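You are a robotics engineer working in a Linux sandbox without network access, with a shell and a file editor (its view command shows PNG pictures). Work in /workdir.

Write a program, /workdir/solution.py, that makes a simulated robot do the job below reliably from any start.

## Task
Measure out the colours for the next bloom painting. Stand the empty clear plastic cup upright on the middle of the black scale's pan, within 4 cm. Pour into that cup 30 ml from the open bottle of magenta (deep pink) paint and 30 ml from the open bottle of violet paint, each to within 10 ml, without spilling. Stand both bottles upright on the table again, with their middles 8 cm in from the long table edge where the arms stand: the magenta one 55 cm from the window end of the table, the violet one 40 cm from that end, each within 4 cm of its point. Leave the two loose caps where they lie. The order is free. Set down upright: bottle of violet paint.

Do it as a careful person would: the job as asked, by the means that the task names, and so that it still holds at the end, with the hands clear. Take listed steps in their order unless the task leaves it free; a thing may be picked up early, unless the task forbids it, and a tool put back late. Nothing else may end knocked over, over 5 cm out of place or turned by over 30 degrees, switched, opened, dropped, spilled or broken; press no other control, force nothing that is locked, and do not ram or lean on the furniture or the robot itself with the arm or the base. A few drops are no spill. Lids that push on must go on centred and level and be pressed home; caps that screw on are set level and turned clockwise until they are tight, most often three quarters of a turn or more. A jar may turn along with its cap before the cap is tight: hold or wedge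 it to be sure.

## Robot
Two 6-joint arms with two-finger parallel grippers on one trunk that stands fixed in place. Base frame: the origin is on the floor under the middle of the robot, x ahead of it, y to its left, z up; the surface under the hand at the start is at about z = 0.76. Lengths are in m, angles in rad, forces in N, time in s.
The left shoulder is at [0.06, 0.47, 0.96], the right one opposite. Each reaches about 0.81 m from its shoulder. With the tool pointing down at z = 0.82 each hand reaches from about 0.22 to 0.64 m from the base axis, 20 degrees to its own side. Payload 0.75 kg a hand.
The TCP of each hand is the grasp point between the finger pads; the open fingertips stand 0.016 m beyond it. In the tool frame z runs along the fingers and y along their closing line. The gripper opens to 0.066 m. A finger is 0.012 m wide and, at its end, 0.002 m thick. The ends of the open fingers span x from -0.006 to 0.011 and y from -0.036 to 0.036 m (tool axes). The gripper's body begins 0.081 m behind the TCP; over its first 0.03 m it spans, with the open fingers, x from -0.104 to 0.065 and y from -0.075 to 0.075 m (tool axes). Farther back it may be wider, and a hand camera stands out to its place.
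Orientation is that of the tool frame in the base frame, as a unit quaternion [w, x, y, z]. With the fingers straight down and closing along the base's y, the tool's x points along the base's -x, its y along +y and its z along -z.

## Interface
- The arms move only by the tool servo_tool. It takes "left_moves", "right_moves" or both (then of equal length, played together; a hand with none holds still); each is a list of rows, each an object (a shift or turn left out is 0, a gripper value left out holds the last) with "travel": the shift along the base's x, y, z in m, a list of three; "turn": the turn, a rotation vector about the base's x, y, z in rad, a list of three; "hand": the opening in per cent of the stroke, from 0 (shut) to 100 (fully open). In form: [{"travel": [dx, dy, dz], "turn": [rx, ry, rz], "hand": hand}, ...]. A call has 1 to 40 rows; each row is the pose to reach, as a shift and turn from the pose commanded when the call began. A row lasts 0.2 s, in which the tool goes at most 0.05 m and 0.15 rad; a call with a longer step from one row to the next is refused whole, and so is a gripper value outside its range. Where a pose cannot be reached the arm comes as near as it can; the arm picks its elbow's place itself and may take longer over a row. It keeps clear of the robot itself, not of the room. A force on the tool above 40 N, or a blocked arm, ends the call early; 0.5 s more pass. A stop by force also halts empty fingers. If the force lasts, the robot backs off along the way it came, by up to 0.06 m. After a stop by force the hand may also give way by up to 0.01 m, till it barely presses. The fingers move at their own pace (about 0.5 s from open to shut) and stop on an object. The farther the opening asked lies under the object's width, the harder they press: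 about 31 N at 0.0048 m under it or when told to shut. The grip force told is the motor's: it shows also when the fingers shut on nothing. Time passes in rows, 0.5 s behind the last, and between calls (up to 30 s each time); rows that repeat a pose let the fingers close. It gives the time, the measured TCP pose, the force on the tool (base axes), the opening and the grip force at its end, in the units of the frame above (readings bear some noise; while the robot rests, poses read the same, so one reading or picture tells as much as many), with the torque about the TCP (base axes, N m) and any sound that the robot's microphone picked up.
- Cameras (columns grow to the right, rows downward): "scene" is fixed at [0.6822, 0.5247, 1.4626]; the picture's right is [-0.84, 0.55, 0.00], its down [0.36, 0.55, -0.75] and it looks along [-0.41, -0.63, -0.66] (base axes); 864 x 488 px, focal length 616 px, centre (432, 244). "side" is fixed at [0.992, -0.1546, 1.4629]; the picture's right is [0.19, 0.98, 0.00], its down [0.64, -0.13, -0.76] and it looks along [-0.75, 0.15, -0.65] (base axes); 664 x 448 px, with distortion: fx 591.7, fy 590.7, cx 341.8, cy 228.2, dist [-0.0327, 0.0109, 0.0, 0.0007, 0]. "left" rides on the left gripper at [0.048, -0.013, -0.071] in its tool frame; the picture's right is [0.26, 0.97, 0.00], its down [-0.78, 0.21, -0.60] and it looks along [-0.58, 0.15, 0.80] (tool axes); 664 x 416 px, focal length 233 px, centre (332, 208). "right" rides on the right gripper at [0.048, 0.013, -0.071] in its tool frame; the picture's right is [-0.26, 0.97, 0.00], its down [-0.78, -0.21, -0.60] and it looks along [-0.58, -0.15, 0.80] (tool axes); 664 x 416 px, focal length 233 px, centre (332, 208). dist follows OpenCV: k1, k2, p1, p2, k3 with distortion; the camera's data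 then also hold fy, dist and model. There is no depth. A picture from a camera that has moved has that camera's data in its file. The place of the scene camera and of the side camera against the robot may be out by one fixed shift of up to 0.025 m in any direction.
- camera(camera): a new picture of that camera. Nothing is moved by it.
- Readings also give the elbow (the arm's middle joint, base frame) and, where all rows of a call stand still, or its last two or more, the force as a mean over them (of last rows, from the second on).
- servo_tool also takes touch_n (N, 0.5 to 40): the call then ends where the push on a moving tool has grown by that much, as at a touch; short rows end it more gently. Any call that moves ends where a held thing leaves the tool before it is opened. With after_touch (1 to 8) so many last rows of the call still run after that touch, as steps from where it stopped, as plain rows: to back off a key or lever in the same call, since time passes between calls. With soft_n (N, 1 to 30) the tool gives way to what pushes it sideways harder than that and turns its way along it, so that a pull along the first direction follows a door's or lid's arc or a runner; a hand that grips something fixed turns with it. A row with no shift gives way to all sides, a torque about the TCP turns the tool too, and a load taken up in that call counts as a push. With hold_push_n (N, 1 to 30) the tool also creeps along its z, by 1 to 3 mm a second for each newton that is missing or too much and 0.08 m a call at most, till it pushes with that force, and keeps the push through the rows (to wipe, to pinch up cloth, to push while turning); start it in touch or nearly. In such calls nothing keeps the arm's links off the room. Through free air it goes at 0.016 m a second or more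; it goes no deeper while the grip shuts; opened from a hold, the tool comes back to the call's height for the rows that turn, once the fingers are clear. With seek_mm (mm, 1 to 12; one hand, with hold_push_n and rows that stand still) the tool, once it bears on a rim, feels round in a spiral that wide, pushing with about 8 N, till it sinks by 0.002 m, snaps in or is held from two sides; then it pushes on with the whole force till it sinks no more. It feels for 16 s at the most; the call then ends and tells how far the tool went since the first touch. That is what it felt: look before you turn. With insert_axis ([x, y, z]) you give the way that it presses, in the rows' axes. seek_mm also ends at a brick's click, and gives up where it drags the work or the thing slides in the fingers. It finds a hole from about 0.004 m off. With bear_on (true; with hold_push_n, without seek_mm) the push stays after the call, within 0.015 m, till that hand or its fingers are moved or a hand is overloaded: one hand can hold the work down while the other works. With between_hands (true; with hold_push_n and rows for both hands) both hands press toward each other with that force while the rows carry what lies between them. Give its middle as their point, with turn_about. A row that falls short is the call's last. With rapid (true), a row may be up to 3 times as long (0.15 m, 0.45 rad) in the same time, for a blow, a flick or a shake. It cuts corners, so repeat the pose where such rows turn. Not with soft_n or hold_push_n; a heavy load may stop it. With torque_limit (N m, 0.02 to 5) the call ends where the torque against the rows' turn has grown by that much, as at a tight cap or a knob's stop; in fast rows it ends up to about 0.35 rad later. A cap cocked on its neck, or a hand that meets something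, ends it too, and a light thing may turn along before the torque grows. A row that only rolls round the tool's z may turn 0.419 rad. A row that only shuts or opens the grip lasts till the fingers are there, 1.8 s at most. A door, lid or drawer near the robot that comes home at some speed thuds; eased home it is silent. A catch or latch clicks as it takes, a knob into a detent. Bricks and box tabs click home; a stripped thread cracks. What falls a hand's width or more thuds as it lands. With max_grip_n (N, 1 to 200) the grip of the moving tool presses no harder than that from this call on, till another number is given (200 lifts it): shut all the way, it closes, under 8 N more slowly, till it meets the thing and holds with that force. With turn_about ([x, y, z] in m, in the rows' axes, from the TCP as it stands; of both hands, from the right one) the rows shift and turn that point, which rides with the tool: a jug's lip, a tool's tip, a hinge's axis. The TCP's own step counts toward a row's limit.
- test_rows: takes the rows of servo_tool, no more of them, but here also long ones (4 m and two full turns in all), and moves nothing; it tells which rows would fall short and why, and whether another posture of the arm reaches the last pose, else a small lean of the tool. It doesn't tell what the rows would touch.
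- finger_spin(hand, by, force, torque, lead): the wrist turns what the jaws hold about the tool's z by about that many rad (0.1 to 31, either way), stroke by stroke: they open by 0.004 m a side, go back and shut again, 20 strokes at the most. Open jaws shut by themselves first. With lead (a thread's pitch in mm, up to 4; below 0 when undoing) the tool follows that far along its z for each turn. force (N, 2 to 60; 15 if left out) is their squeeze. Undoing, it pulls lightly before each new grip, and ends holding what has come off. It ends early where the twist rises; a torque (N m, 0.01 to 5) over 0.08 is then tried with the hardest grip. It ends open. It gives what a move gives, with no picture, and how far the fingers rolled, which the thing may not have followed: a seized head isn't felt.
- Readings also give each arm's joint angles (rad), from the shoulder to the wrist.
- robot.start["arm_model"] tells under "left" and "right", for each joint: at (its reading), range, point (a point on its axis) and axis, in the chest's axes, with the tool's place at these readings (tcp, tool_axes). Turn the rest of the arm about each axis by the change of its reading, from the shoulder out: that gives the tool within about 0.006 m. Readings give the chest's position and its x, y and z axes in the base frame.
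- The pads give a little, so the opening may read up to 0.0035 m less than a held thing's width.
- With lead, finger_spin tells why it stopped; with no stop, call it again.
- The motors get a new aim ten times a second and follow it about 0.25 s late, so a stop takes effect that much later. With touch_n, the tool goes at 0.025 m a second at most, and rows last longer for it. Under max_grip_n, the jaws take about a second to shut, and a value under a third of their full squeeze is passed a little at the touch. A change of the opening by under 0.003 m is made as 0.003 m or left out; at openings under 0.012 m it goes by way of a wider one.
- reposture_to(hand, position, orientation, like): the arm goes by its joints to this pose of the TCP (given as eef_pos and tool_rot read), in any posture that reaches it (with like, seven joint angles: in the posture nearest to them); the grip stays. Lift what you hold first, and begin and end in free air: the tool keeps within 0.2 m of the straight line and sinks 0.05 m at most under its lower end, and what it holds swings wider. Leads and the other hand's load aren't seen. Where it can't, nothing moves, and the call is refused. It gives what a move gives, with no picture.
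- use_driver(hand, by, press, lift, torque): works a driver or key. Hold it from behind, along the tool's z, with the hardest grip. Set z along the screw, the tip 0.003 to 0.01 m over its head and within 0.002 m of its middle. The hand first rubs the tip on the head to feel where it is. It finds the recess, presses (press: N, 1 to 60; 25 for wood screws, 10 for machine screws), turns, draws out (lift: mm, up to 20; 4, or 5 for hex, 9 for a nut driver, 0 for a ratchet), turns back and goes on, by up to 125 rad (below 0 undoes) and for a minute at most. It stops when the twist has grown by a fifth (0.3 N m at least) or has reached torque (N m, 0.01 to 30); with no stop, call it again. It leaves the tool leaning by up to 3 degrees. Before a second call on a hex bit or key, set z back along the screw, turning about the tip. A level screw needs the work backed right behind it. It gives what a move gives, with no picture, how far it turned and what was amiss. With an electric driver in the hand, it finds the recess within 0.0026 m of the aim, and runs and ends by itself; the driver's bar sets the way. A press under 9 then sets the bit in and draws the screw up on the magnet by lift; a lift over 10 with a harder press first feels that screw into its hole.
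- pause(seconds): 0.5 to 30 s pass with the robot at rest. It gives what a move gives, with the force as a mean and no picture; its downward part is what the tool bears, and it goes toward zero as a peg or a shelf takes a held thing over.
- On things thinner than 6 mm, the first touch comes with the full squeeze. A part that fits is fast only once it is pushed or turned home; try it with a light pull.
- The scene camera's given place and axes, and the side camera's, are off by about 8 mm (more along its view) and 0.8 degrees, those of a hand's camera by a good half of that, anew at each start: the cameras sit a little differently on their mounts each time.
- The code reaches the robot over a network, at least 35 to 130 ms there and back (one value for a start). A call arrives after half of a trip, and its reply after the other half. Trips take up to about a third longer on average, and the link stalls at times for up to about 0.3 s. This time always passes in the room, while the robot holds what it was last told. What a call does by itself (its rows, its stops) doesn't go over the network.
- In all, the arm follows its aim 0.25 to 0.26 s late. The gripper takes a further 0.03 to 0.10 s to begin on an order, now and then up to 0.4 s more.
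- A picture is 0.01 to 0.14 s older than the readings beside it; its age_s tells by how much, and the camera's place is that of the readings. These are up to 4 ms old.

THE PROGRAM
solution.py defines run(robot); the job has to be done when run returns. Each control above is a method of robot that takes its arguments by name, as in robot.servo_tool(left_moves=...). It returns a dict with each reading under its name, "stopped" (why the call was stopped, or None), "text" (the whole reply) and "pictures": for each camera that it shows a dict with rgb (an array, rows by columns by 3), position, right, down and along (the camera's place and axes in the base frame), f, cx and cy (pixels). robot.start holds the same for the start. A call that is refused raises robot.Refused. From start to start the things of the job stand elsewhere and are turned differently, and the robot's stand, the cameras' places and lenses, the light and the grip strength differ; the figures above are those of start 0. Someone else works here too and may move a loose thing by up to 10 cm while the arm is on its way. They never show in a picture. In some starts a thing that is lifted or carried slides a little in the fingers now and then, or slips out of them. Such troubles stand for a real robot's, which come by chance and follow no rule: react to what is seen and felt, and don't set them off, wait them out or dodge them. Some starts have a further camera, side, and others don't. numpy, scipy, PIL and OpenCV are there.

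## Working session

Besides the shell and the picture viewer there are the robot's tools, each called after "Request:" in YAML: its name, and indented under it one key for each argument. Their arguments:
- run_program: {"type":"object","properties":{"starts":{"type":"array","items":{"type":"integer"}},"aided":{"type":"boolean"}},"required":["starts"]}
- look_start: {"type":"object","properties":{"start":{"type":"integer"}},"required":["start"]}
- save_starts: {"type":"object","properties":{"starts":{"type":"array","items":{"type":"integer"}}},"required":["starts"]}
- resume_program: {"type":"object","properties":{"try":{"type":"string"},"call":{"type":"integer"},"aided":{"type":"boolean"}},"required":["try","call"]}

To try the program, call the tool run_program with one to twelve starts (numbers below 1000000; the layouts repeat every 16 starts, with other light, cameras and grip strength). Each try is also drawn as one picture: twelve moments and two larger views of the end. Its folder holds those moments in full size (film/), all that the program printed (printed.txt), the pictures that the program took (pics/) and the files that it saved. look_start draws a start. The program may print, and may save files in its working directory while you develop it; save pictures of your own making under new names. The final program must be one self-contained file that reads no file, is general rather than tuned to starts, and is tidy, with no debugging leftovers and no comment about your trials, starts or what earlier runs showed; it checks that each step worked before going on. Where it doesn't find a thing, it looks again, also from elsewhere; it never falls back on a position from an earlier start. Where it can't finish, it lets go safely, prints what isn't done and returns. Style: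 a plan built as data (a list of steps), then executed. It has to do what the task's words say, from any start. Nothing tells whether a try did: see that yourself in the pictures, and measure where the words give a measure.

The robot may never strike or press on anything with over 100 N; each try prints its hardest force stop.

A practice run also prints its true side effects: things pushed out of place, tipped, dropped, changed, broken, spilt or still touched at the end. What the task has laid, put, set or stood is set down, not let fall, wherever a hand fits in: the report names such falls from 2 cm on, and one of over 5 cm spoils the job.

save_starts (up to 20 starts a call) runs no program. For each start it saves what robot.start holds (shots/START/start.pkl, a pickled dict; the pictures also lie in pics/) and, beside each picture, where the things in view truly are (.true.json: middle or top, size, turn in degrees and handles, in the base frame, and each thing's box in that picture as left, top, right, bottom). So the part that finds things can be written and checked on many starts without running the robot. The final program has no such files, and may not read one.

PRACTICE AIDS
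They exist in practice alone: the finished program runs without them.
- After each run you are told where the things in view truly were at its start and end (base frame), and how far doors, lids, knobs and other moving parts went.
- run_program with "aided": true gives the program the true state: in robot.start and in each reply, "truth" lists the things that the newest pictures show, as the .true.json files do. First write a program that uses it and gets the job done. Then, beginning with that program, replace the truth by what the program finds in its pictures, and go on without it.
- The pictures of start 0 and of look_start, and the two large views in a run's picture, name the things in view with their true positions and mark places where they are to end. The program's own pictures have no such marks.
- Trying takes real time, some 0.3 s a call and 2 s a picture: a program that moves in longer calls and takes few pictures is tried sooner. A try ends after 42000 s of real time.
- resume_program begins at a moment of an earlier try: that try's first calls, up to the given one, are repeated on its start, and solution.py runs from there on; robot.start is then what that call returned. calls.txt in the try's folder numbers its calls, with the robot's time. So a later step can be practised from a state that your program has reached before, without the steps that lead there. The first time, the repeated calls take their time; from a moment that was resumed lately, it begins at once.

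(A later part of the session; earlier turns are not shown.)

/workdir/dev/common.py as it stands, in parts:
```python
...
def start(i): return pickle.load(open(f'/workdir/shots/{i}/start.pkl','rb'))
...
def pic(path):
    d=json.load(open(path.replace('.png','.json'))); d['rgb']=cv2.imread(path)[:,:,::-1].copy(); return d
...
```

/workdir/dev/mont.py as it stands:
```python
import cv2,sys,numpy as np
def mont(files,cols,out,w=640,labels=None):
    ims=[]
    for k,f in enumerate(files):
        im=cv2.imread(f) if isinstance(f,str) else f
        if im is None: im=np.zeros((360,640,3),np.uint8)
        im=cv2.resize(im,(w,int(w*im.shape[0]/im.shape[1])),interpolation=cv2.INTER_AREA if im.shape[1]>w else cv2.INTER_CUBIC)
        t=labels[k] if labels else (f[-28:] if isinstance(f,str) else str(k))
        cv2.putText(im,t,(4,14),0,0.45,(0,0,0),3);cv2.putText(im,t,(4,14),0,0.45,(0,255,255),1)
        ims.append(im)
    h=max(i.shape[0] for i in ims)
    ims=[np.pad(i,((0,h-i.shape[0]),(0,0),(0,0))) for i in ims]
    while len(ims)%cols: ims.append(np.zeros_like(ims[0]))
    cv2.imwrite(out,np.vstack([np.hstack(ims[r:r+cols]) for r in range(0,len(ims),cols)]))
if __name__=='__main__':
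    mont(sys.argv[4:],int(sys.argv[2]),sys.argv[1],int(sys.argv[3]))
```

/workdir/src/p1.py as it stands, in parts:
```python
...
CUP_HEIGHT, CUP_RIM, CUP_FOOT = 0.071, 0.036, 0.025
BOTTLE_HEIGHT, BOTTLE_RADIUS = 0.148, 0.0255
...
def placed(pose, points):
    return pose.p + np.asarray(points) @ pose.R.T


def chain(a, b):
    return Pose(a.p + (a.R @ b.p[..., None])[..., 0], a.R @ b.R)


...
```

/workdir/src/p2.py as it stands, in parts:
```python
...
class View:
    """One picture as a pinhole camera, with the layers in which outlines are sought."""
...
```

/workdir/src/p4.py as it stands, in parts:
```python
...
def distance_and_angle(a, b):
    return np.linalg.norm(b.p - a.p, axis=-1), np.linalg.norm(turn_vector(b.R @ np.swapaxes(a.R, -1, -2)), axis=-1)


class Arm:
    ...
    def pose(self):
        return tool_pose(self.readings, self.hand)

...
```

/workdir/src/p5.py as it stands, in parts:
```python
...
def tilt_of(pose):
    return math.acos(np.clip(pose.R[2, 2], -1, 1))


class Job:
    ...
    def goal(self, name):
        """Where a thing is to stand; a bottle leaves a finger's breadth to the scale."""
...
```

```bash
cd /workdir; cat > dev/wrap.py <<'E'


# ======================= DEV ONLY =======================
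import pickle, time as _time, traceback
np.set_printoptions(suppress=True, linewidth=200, precision=3)
_N = {'cup': 'mixing cup', 'scale': 'paint scale', 'violet': 'bottle of violet paint', 'magenta': 'bottle of magenta paint'}
_TRUTH, _LOG, _S = {}, [], {'t': 0, 'n': 0}
def _true(name):
    t = _TRUTH.get(_N.get(name))
    return None if t is None else t
def _centre(name, pose):
    return placed(pose, [0, 0, {'cup': CUP_HEIGHT, 'scale': 0.018}.get(name, BOTTLE_HEIGHT) / 2])
def _err(name, pose):
    t = _true(name)
    if t is None: return f'{name} {_centre(name, pose).round(3)} t{math.degrees(tilt_of(pose)):.0f}'
    return f"{name} err{((_centre(name, pose) - t['centre']) * 1e3).round().astype(int)} t{math.degrees(tilt_of(pose)):.0f}/{t.get('tilt')}"
class _Robot:
    def __init__(s, r):
        s.r, s.start, s.Refused = r, r.start, r.Refused
        for t in r.start.get('truth', []): _TRUTH[t['name']] = t
    def __getattr__(s, k):
        f = getattr(s.r, k)
        def g(**a):
            _S['n'] += 1
            c0 = _time.process_time(); reply = f(**a)
            for t in reply.get('truth') or []: _TRUTH[t['name']] = t
            _S['t'] = reply.get('time_s', _S['t'])
            _LOG.append((_S['n'], k, c0, {x: y for x, y in a.items() if 'moves' not in x}, {x: y for x, y in reply.items() if x not in ('pictures', 'text')}))
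            if reply.get('stopped') or 'out of reach' in reply['text']: print('   !!', _S['n'], k, reply['text'][:300])
            return reply
        return g
def _hook(cls, name, after=None, before=None):
    f = getattr(cls, name)
    def g(*a, **k):
        if before: before(*a, **k)
        r = f(*a, **k)
        if after: after(r, *a, **k)
        return r
    setattr(cls, name, g)
for _m in ('survey', 'pick', 'place', 'pour'):
    _hook(Job, _m, before=lambda j, n=None, _m=_m: print(f"#{_S['n']} t={_S['t']:.0f} {_m} {n}"))
_hook(Eyes, 'locate', lambda r, e, names, views, *a, **k: print(f"  #{_S['n']} loc", '; '.join(_err(n, e.where[n]) for n in names if n not in r and n != 'edge'), 'UNSEEN ' + str(r) if r else ''))
_hook(Eyes, 'measure_table', lambda r, e, v: print('  corner', e.corner and (e.corner.p.round(3), round(math.degrees(math.atan2(e.corner.R[1, 0], e.corner.R[0, 0])), 1))))
_hook(Eyes, 'seen_from_hand', lambda r, e, h, n, x, rad: print(f"  #{_S['n']} hand", h, n, r[1] and ((r[1].p * 1e3).round().astype(int), r[1].R[:, 2].round(2), _err(n, chain(e.arms[h].pose, r[1]))), 'open', e.arms[h].opening))
_hook(Arm, 'follow', lambda r, a, path, *x, **k: _LOG.append((_S['n'], 'follow', a.hand, a.load, a.goal.copy(), a.order.copy(), a.joints, a.lead.copy(), a.sag.copy())))
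_hook(Arm, 'reach', lambda r, a, t, *x, **k: print(f"  #{_S['n']} reach miss", ((a.pose.p - t.p) * 1e3).round().astype(int), round(math.degrees(distance_and_angle(a.pose, t)[1]), 1)))
_hook(Arm, 'touch_down', lambda r, a, h: print(f"  #{_S['n']} touched", round(h, 3), _true(a.load) and (_true(a.load)['foot_top_z'], _true(a.load)['tilt'])))
_run = run
def run(robot):
    try:
        _run(_Robot(robot))
    except Exception:
        traceback.print_exc(); print(traceback.format_exc()[-900:])
    print(f"end #{_S['n']} t={_S['t']:.0f} cpu={_time.process_time():.0f}")
    pickle.dump(_LOG, open('log.pkl', 'wb'))
E
cat > build.sh <<'E'
#!/bin/bash
cd /workdir
cat src/p1.py src/p15.py src/p2.py src/p3.py src/p4.py src/p5.py | python3 -c "
import sys,re
print(re.sub(r'\n{4,}','\n\n\n',sys.stdin.read()).rstrip())" > solution.py
[ "$1" = dev ] && cat dev/wrap.py >> solution.py
python3 -c "import ast;ast.parse(open('/workdir/solution.py').read())" && wc -l solution.py
E
chmod +x build.sh; ./build.sh dev
```

```text
1342 solution.py
```

Request:
run_program:
  starts: [0]
  aided: true

```text
start 0: the program ran to its end; ended at 235 s after 331 calls; force stops 0; side effects: none; picture: runs/008_start0/film.png
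truly, at the start (base frame, m): mixing cup middle [0.525, 0.169, 0.796], turned 78.0 degrees; paint scale pan top [0.37, 0.07, 0.778], turned -90.0 degrees; bottle of magenta paint middle [0.292, 0.25, 0.834], turned -90.0 degrees; front of the table top [0.39, -0.17, 0.76], turned -90.0 degrees; bottle of violet paint middle [0.381, -0.213, 0.834], turned -14.0 degrees; paint scale middle [0.352, 0.07, 0.769], turned -90.0 degrees; paint scale tare button middle [0.266, 0.015, 0.779], slid to -0.0 (shut 0.0, open 0.002); lid middle [0.35, 0.4, 0.769], turned -90.0 degrees; lid middle [0.35, -0.35, 0.769], turned -90.0 degrees; spirit level middle [0.477, -0.31, 0.786], turned -90.0 degrees
truly, at the end (base frame, m): mixing cup middle [0.374, 0.072, 0.814], turned 61.0 degrees; paint scale pan top [0.37, 0.07, 0.778], turned -90.0 degrees; bottle of magenta paint middle [0.341, -0.089, 0.834], turned -52.0 degrees; front of the table top [0.39, -0.17, 0.76], turned -90.0 degrees; bottle of violet paint middle [0.336, -0.234, 0.834], turned -1.0 degrees; lid middle [0.35, -0.35, 0.769], turned -90.0 degrees; paint scale middle [0.352, 0.07, 0.769], turned -90.0 degrees; paint scale tare button middle [0.266, 0.015, 0.779], slid to -0.0 (shut 0.0, open 0.002); lid middle [0.35, 0.4, 0.769], turned -90.0 degrees; spirit level middle [0.477, -0.31, 0.786], turned -90.0 degrees
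truly, parts that move: paint scale tare button slides from 0 (shut) to 2 (open) mm: -0 at the start, -0 to -0 on the way, -0 at the end; dial turns from 0 (shut) to 355 (open) degrees: 0 at the start, 0 to 0 on the way, 0 at the end; medium pump slides from 0 (shut) to 13 (open) mm: -0 at the start, -0 to -0 on the way, -0 at the end; blower switch slides from 0 (shut) to 14 (open) mm: 0 at the start, 0 to 0 on the way, 0 at the end
n 0.0496
  #163 loc scale err[4 2 0] t0/0; violet err[3 1 3] t3/3 
  #164 reach miss [-1  0  1] 0.7
  #165 hand right violet (array([61, -1, 31]), array([-0.9 ,  0.  , -0.44]), 'violet err[-12   8   1] t2/1') open 0.0496
  #168 loc scale err[4 2 0] t0/0; violet err[4 0 4] t1/0 
  #173 touched 0.029 ([0.76, 0.908], 0)
#175 t=134 pick magenta
  #183 hand left magenta (array([ 61,   5, 131]), array([-0.9 , -0.05, -0.44]), 'magenta err[ 5 -3 -2] t2/0') open 0.066
  #184 reach miss [-1  0 -1] 0.3
  #185 hand left magenta (array([61,  0, 74]), array([-0.9 ,  0.  , -0.43]), 'magenta err[ 4 -2 -1] t2/0') open 0.066
  #186 reach miss [-1  0  0] 0.4
  #187 hand left magenta (array([58,  1, 32]), array([-0.9 ,  0.  , -0.44]), 'magenta err[ 5 -4  2] t2/0') open 0.066
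  #189 hand left magenta None open 0.0496
  #191 hand left magenta None open 0.0496
#191 t=160 pour magenta
  #194 loc scale err[5 3 0] t0/0; cup err[ 7  3 -1] t0/0 
  #198 loc scale err[4 3 0] t0/0; cup err[ 6  4 -1] t0/0 
  #199 hand left magenta None open 0.0496
  #201 hand left magenta None open 0.0479
  #204 loc scale err[6 1 0] t0/0; cup err[6 3 0] t0/0; magenta err[5 1 0] t42/43 
  #205 reach miss [ 1  1 -4] 0.6
  #206 hand left magenta None open 0.0479
  #209 loc scale err[4 4 0] t0/0; cup err[6 5 0] t0/0; magenta err[4 2 2] t62/62 
   tilt 61.8 35 0.95 172.9
   tilt 63.8 35 0.95 174.9
   tilt 65.8 35 0.95 175.8
   tilt 67.8 35 0.95 176.7
   tilt 69.8 35 0.96 177.7
   tilt 71.8 35 0.95 178.6
   tilt 73.8 35 0.95 179.5
   tilt 75.8 35 0.95 180.5
   tilt 77.8 35 0.95 181.4
   tilt 79.8 35 0.95 182.3
   tilt 81.8 35 0.95 183.3
   tilt 83.8 35 0.95 184.2
   tilt 85.8 35 0.95 185.2
   tilt 87.8 37 0.96 186.1
   stalled [37, 38, 39, 39, 41, 42, 42, 43, 43, 44, 44, 45, 45, 46, 46, 47, 47, 48, 48, 49, 49, 49, 50, 50, 50, 51, 51, 51, 52, 52, 53, 53, 53, 54, 54, 54, 54, 55, 55, 56, 56, 56, 56, 56, 56]
   tilt 89.1 192.9
   flow [56, 58, 58, 59, 59, 59, 60, 60, 60, 61, 61, 61, 61, 62]
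   back 195.5 [63, 63, 63, 63, 63]
   poured {'violet': 28, 'magenta': 28}
#304 t=202 place magenta
  #307 hand left magenta None open 0.0479
  #310 loc scale err[4 3 0] t0/0; magenta err[5 2 3] t6/7 
  #311 reach miss [ 3  2 -1] 0.4
  #312 hand left magenta None open 0.0479
  #315 loc scale err[4 3 0] t0/0; magenta err[5 2 3] t0/0 
  #321 touched 0.028 ([0.76, 0.908], 0)
#323 t=226 survey None
  #331 loc scale err[4 2 0] t0/0; magenta err[2 1 0] t0/0; violet err[ 1 -1  0] t0/0; cup err[4 3 0] t0/0 
Done.
end #331 t=234 cpu=17
```

View /workdir/runs/008_start0/film.png

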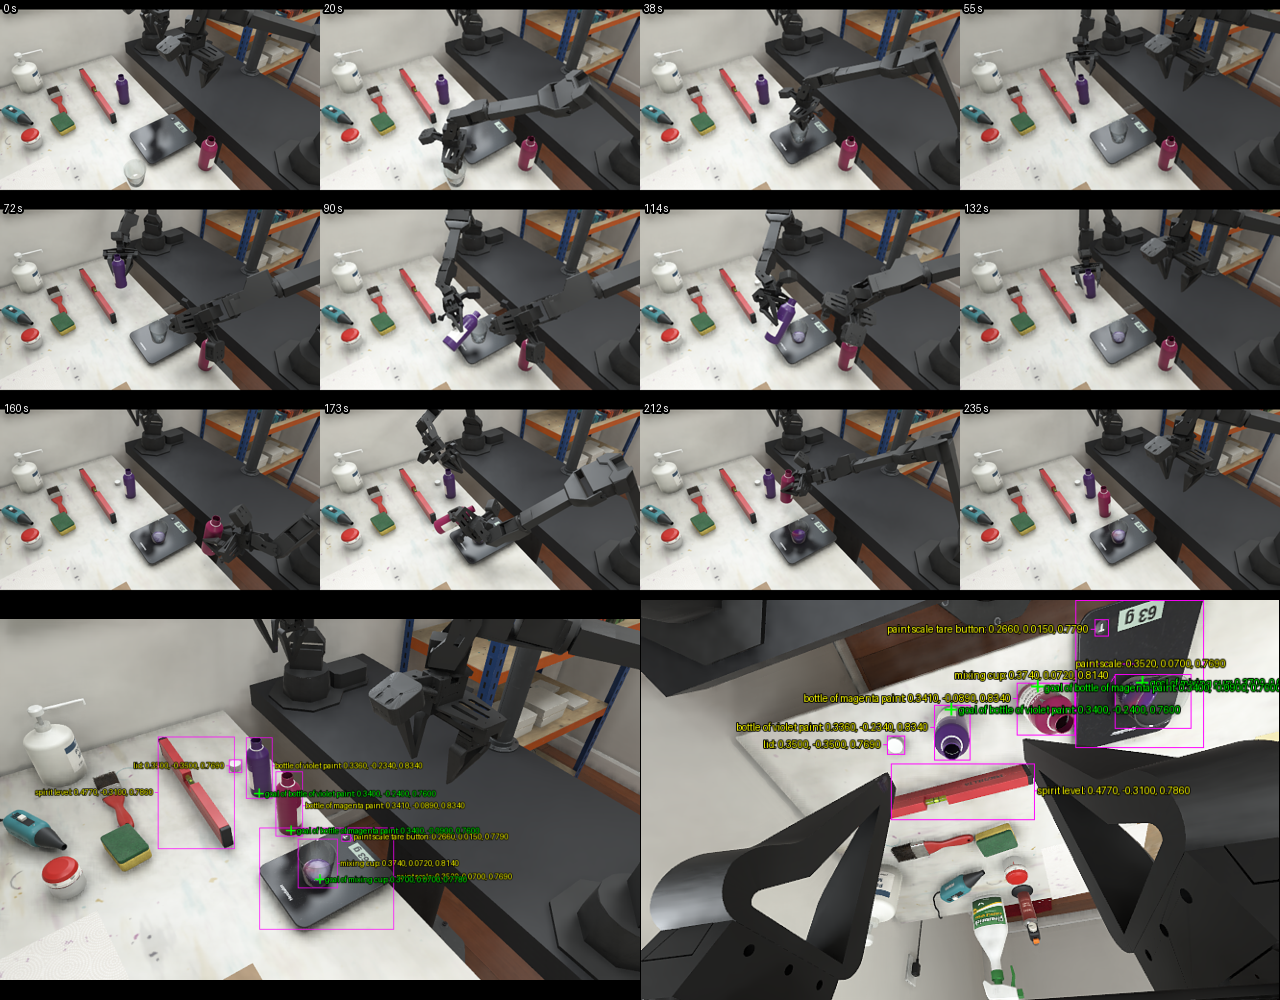

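```bash
cd /workdir; head -75 runs/008_start0/printed.txt; ls runs/008_start0; ls runs
```

```text
#0 t=0 survey None
  #9 loc scale err[4 2 0] t0/0; magenta err[4 3 0] t0/0; violet err[ 2 -1  0] t0/0; cup err[6 1 0] t0/0 
  corner (array([ 0.255, -0.635,  0.76 ]), -0.4)
#9 t=6 pick cup
  #11 hand left cup (array([ -4,  20, 163]), array([ 0.  ,  0.13, -0.99]), 'cup err[  3   1 -13] t1/0') open 0.0401
  #12 reach miss [-4 -2 -2] 0.6
  #13 hand left cup (array([ -2,  30, 113]), array([-0.01,  0.14, -0.99]), 'cup err[  4   1 -10] t1/0') open 0.0401
  #14 reach miss [ 1  5 -1] 0.4
  #15 hand left cup (array([ -3,  20, 116]), array([ 0.01,  0.14, -0.99]), 'cup err[  4   1 -11] t1/0') open 0.0401
  #16 reach miss [1 1 0] 0.4
  #17 hand left cup (array([ 0, 24, 56]), array([-0.  ,  0.14, -0.99]), 'cup err[ 4  0 -8] t1/0') open 0.0401
  #19 hand left cup (array([ 0, 26, 51]), array([-0.  ,  0.12, -0.99]), 'cup err[ 5  2 -8] t2/1') open 0.0031
  #21 hand left cup (array([-2, 37, 54]), array([-0.02,  0.16, -0.99]), 'cup err[15  9 -9] t3/1') open 0.0031
#21 t=26 place cup
  #23 hand left cup (array([-1, 25, 60]), array([-0.03,  0.25, -0.97]), 'cup err[ 12   0 -16] t5/4') open 0.0031
  #26 loc scale err[4 3 0] t0/0; cup err[6 2 2] t1/4 
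  #27 reach miss [2 2 3] 0.4
  #28 hand left cup (array([ 1, 24, 46]), array([-0.02,  0.18, -0.98]), 'cup err[ 3  0 -2] t2/2') open 0.0031
  #31 loc scale err[4 2 0] t0/0; cup err[5 1 2] t1/2 
  #37 touched 0.033 ([0.777, 0.851], 2)
#39 t=44 pick violet
  #45 hand right violet (array([ 51,   0, 127]), array([-0.89,  0.06, -0.44]), 'violet err[-14  14   1] t1/0') open 0.066
  #47 reach miss [ 3 -2  2] 0.7
  #48 hand right violet (array([66,  1, 75]), array([-0.9 ,  0.01, -0.43]), 'violet err[-13  11   0] t1/0') open 0.066
  #49 reach miss [-3  3 -1] 0.3
  #50 hand right violet (array([62, -6, 29]), array([-0.9 ,  0.  , -0.44]), 'violet err[-11  10   1] t1/0') open 0.066
  #51 reach miss [ 0 -1 -2] 0.8
  #52 hand right violet (array([60,  0, 32]), array([-0.9 ,  0.01, -0.45]), 'violet err[-11  10   1] t1/0') open 0.066
  #54 hand right violet (array([61, -1, 31]), array([-0.9 ,  0.  , -0.44]), 'violet err[-11  11   1] t1/0') open 0.0496
  #56 hand right violet (array([61,  0, 33]), array([-0.89,  0.  , -0.46]), 'violet err[-11  10  -2] t1/1') open 0.0496
#56 t=67 pour violet
  #59 loc scale err[4 1 0] t0/0; cup err[5 1 0] t0/0 
  #63 loc scale err[9 2 0] t0/0; cup err[6 2 0] t0/0 
  #64 hand right violet (array([59, -1, 33]), array([-0.89,  0.  , -0.46]), 'violet err[-9 10 -1] t1/1') open 0.0496
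  #66 hand right violet (array([60, -1, 31]), array([-0.9 ,  0.  , -0.44]), 'violet err[-14   7  -5] t44/42') open 0.0496
  #69 loc scale err[4 3 0] t0/0; cup err[4 2 0] t0/0; violet err[4 2 1] t41/42 
  #70 reach miss [-1  0 -3] 0.3
  #71 hand right violet (array([60, -1, 31]), array([-0.9 ,  0.  , -0.44]), 'violet err[-15   7  -4] t64/63') open 0.0496
  #74 loc scale err[3 3 0] t0/0; cup err[ 6  3 -1] t0/0; violet err[5 2 4] t63/63 
  #76 reach miss [-1  1 -1] 0.3
  #77 hand right violet (array([60, -1, 31]), array([-0.9 ,  0.  , -0.44]), 'violet err[-16   8  -6] t63/62') open 0.0496
  #80 loc scale err[-2 -2  0] t0/0; cup err[ 2  2 -1] t0/0; violet err[2 1 0] t62/62 
   tilt 62.1 7 0.98 84.1
   tilt 64.1 7 0.98 86.0
   tilt 66.1 7 0.98 86.9
   tilt 68.1 7 0.98 87.8
   tilt 70.1 7 0.98 88.8
   tilt 72.1 7 0.98 89.7
   tilt 74.1 7 0.98 90.7
   tilt 76.1 7 0.98 91.6
   tilt 78.1 7 0.98 92.5
   tilt 80.1 7 0.98 93.5
   tilt 82.1 7 0.98 94.4
   tilt 84.1 7 0.98 95.3
   tilt 86.1 7 0.98 96.4
   tilt 88.1 7 0.98 97.3
   tilt 90.1 8 0.98 98.2
   tilt 92.1 12 0.97 99.2
   flow [12, 14, 14, 16, 16, 17, 18, 19, 20, 21, 21, 22, 22, 23, 24, 24, 25, 26, 26, 27, 27, 27, 28, 28, 29, 30, 30, 30, 31, 31, 32, 32, 32, 33, 33, 34]
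   back 104.6 [36, 36, 36, 36, 36]
   poured {'violet': 28, 'magenta': 0.0}
#156 t=112 place violet
  #160 hand right violet (array([60, -1, 33]), array([-0.89,  0.  , -0.46]), 'violet err[-12   9  -3] t3/3') open 0.0496
  #163 loc scale err[4 2 0] t0/0; violet err[3 1 3] t3/3 
  #164 reach miss [-1  0  1] 0.7
  #165 hand right violet (array([61, -1, 31]), array([-0.9 ,  0.  , -0.44]), 'violet err[-12   8   1] t2/1') open 0.0496
  #168 loc scale err[4 2 0] t0/0; violet err[4 0 4] t1/0 
  #173 touched 0.029 ([0.76, 0.908], 0)
#175 t=134 pick magenta
  #183 hand left magenta (array([ 61,   5, 131]), array([-0.9 , -0.05, -0.44]), 'magenta err[ 5 -3 -2] t2/0') open 0.066
  #184 reach miss [-1  0 -1] 0.3
  #185 hand left magenta (array([61,  0, 74]), array([-0.9 ,  0.  , -0.43]), 'magenta err[ 4 -2 -1] t2/0') open 0.066
  #186 reach miss [-1  0  0] 0.4
  #187 hand left magenta (array([58,  1, 32]), array([-0.9 ,  0.  , -0.44]), 'magenta err[ 5 -4  2] t2/0') open 0.066
  #189 hand left magenta None open 0.0496
calls.txt
film
film.png
log.pkl
pics
printed.txt
solution.py
002_start0
003_start0
004_start0
005_start0
006_start0
008_start0
```

```bash
cd /workdir; P=runs/008_start0/pics; ls $P | grep png | sed -n '95,125p' | tr '\n' ' '; python3 dev/mont.py dev/m1.png 3 600 $P/187_left.png $P/189_left.png $P/201_left.png $P/056_right.png $P/150_left.png $P/295_right.png
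```

```text
154_left.png 155_left.png 156_left.png 157_left.png 158_left.png 159_left.png 160_left.png 162_left.png 163_left.png 164_left.png 165_left.png 166_left.png 169_left.png 176_right.png 177_scene.png 178_side.png 179_left.png 181_right.png 182_scene.png 183_side.png 184_left.png 202_left.png 204_left.png 206_left.png 208_left.png 211_left.png 212_scene.png 213_side.png 214_right.png 216_scene.png 217_side.png [ WARN:0@0.017] global loadsave.cpp:275 findDecoder imread_('runs/008_start0/pics/187_left.png'): can't open/read file: check file path/integrity
[ WARN:0@0.022] global loadsave.cpp:275 findDecoder imread_('runs/008_start0/pics/189_left.png'): can't open/read file: check file path/integrity
[ WARN:0@0.024] global loadsave.cpp:275 findDecoder imread_('runs/008_start0/pics/201_left.png'): can't open/read file: check file path/integrity
```

View /workdir/dev/m1.png

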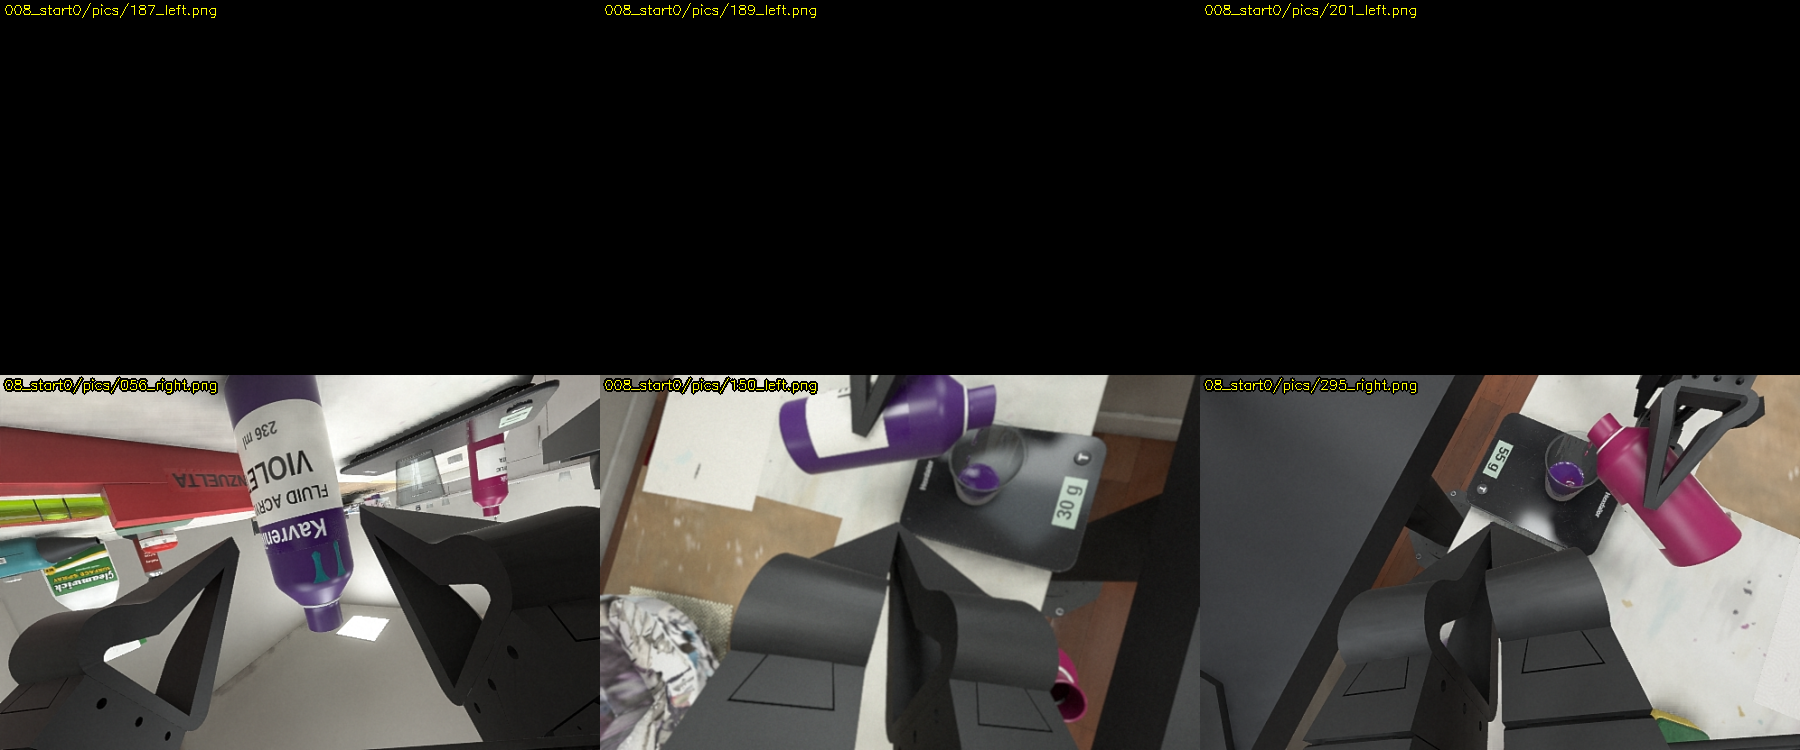

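```bash
cd /workdir; P=runs/008_start0/pics; sed -n '1,12p;38,50p;174,205p' runs/008_start0/calls.txt | cut -c1-130; python3 dev/mont.py dev/m1.png 3 600 $P/202_left.png $P/204_left.png $P/206_left.png $P/208_left.png $P/211_left.png $P/060_right.png
```

```text
1 0.1 s camera
2 0.2 s camera
3 1.9 s servo_tool
4 3.8 s servo_tool
5 5.6 s servo_tool
6 5.7 s camera
7 5.8 s camera
8 6.0 s camera
9 6.1 s camera
10 13.9 s servo_tool
11 14.0 s camera
12 15.9 s servo_tool
38 41.1 s servo_tool
39 43.8 s servo_tool
40 47.0 s servo_tool
41 49.9 s servo_tool
42 51.5 s servo_tool
43 53.0 s reposture_to
44 55.2 s servo_tool
45 55.3 s camera
46 57.6 s servo_tool
47 59.0 s servo_tool
48 59.1 s camera
49 61.0 s servo_tool
50 61.1 s camera
174 131.7 s servo_tool
175 134.3 s servo_tool
176 136.8 s servo_tool
177 138.3 s reposture_to
178 141.3 s servo_tool
179 144.8 s servo_tool
180 146.2 s reposture_to
181 148.1 s servo_tool
182 151.5 s servo_tool
183 151.6 s camera
184 153.9 s servo_tool
185 154.0 s camera
186 155.9 s servo_tool
187 156.0 s camera
188 157.5 s servo_tool
189 157.6 s camera
190 160.2 s servo_tool
191 160.3 s camera
192 160.5 s camera
193 160.6 s camera
194 160.7 s camera
195 164.3 s servo_tool
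196 164.4 s camera
197 164.6 s camera
198 164.7 s camera
199 164.9 s camera
200 169.1 s servo_tool
201 169.2 s camera
202 169.3 s camera
203 169.4 s camera
204 169.6 s camera
205 172.9 s servo_tool[ WARN:0@0.066] global loadsave.cpp:275 findDecoder imread_('runs/008_start0/pics/060_right.png'): can't open/read file: check file path/integrity
```

View /workdir/dev/m1.png

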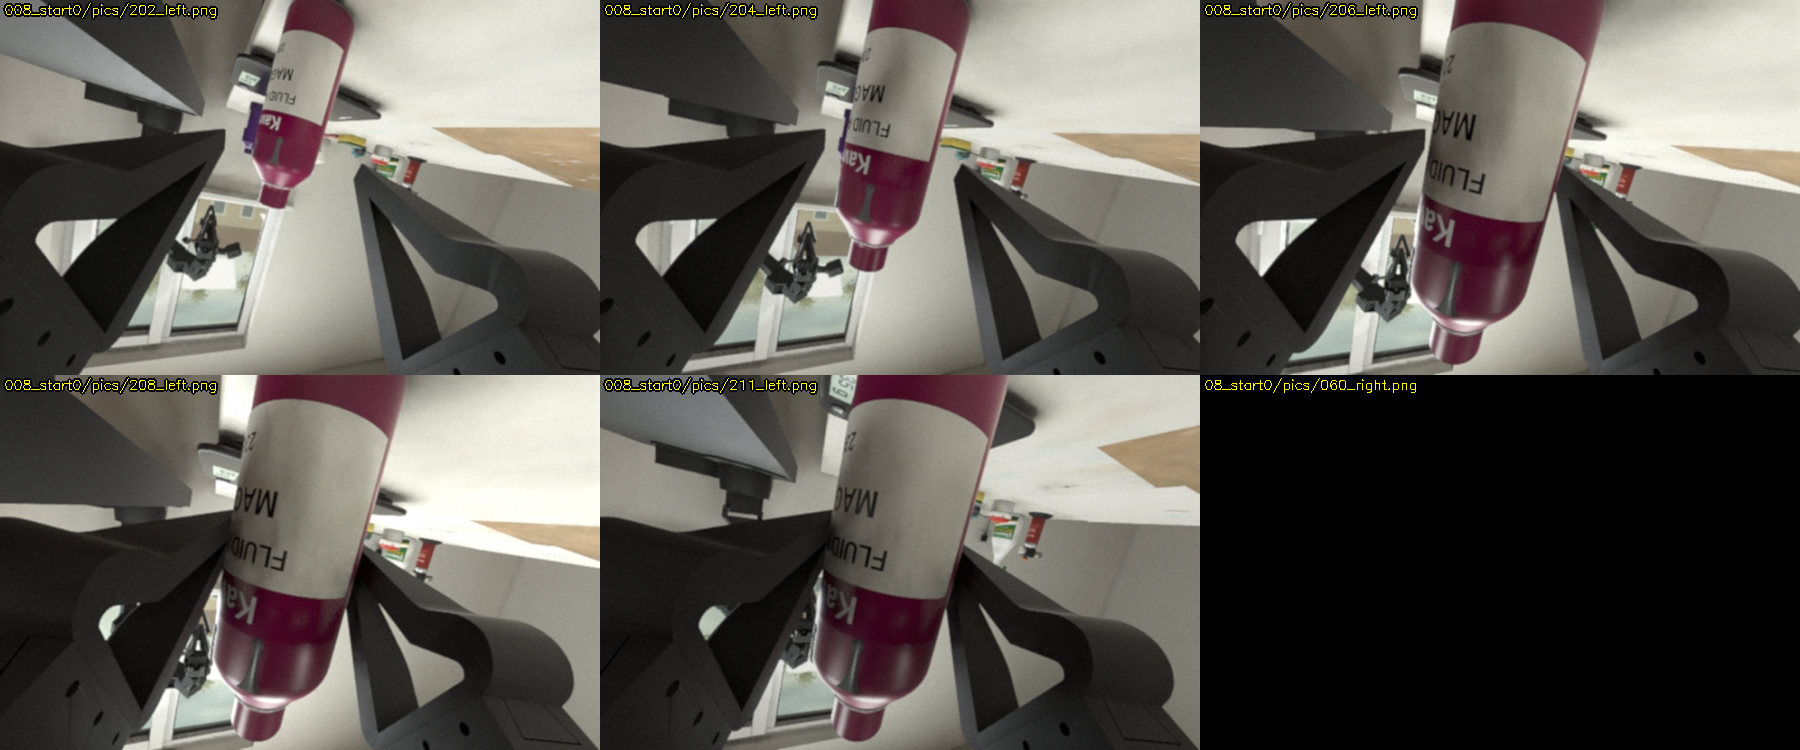

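```bash
cd /workdir; python3 - <<'E'
s=open('dev/wrap.py').read()
s=s.replace("_run = run\n","""_hook(Eyes, 'view', lambda v, e, c: _LOG.append((_S['n'], 'view', c, dict(pose=tuple(v.pose), tool=v.tool and tuple(v.tool), blockers=v.blockers, covers=v.covers, where={k: tuple(p) for k, p in e.where.items()}, held={h: (a.load, a.grasp and tuple(a.grasp)) for h, a in e.arms.items()}))))
_run = run
""")
open('dev/wrap.py','w').write(s)
E
cat >> dev/common.py <<'E'
class Run:
    def __init__(s,k):
        s.dir=glob.glob(f'/workdir/runs/{int(k):03d}_*')[0]; s.log=pickle.load(open(s.dir+'/log.pkl','rb'))
        cams=[l[0] for l in s.log if l[1]=='camera']; fs=sorted(glob.glob(s.dir+'/pics/*.png'),key=lambda f:int(os.path.basename(f).split('_')[0]))
        s.file=dict(zip(cams,fs[len(fs)-len(cams):])); s.meta={l[0]:l[3] for l in s.log if l[1]=='view'}
        s.reply={l[0]:l[4] for l in s.log if l[1] not in('view','follow')}
    def view(s,n):
        f=s.file[n]; v=View(f.split('_')[-1][:-4],pic(f)); m=s.meta[n]
        v.pose=Pose(*m['pose']); v.tool=m['tool'] and Pose(*m['tool']); v.blockers=m['blockers']; v.covers=m['covers']; return v
    def where(s,n): return {k:Pose(*p) for k,p in s.meta[n]['where'].items()}
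    def held(s,n,h): a,b=s.meta[n]['held'][h]; return a,b and Pose(*b)
E
cat > dev/show.py <<'E'
# python3 dev/show.py run n n n ...  -> dev/m1.png
exec(open('/workdir/dev/common.py').read())
r=Run(sys.argv[1]); ns=[min(r.file,key=lambda k:abs(k-int(n)+.1)) for n in sys.argv[2:]]
mont([r.file[n] for n in ns],3 if len(ns)>4 else 2,'/workdir/dev/m1.png',560 if len(ns)>4 else 700,[f'{n}' for n in ns])
E
./build.sh dev
```

```text
1343 solution.py
```

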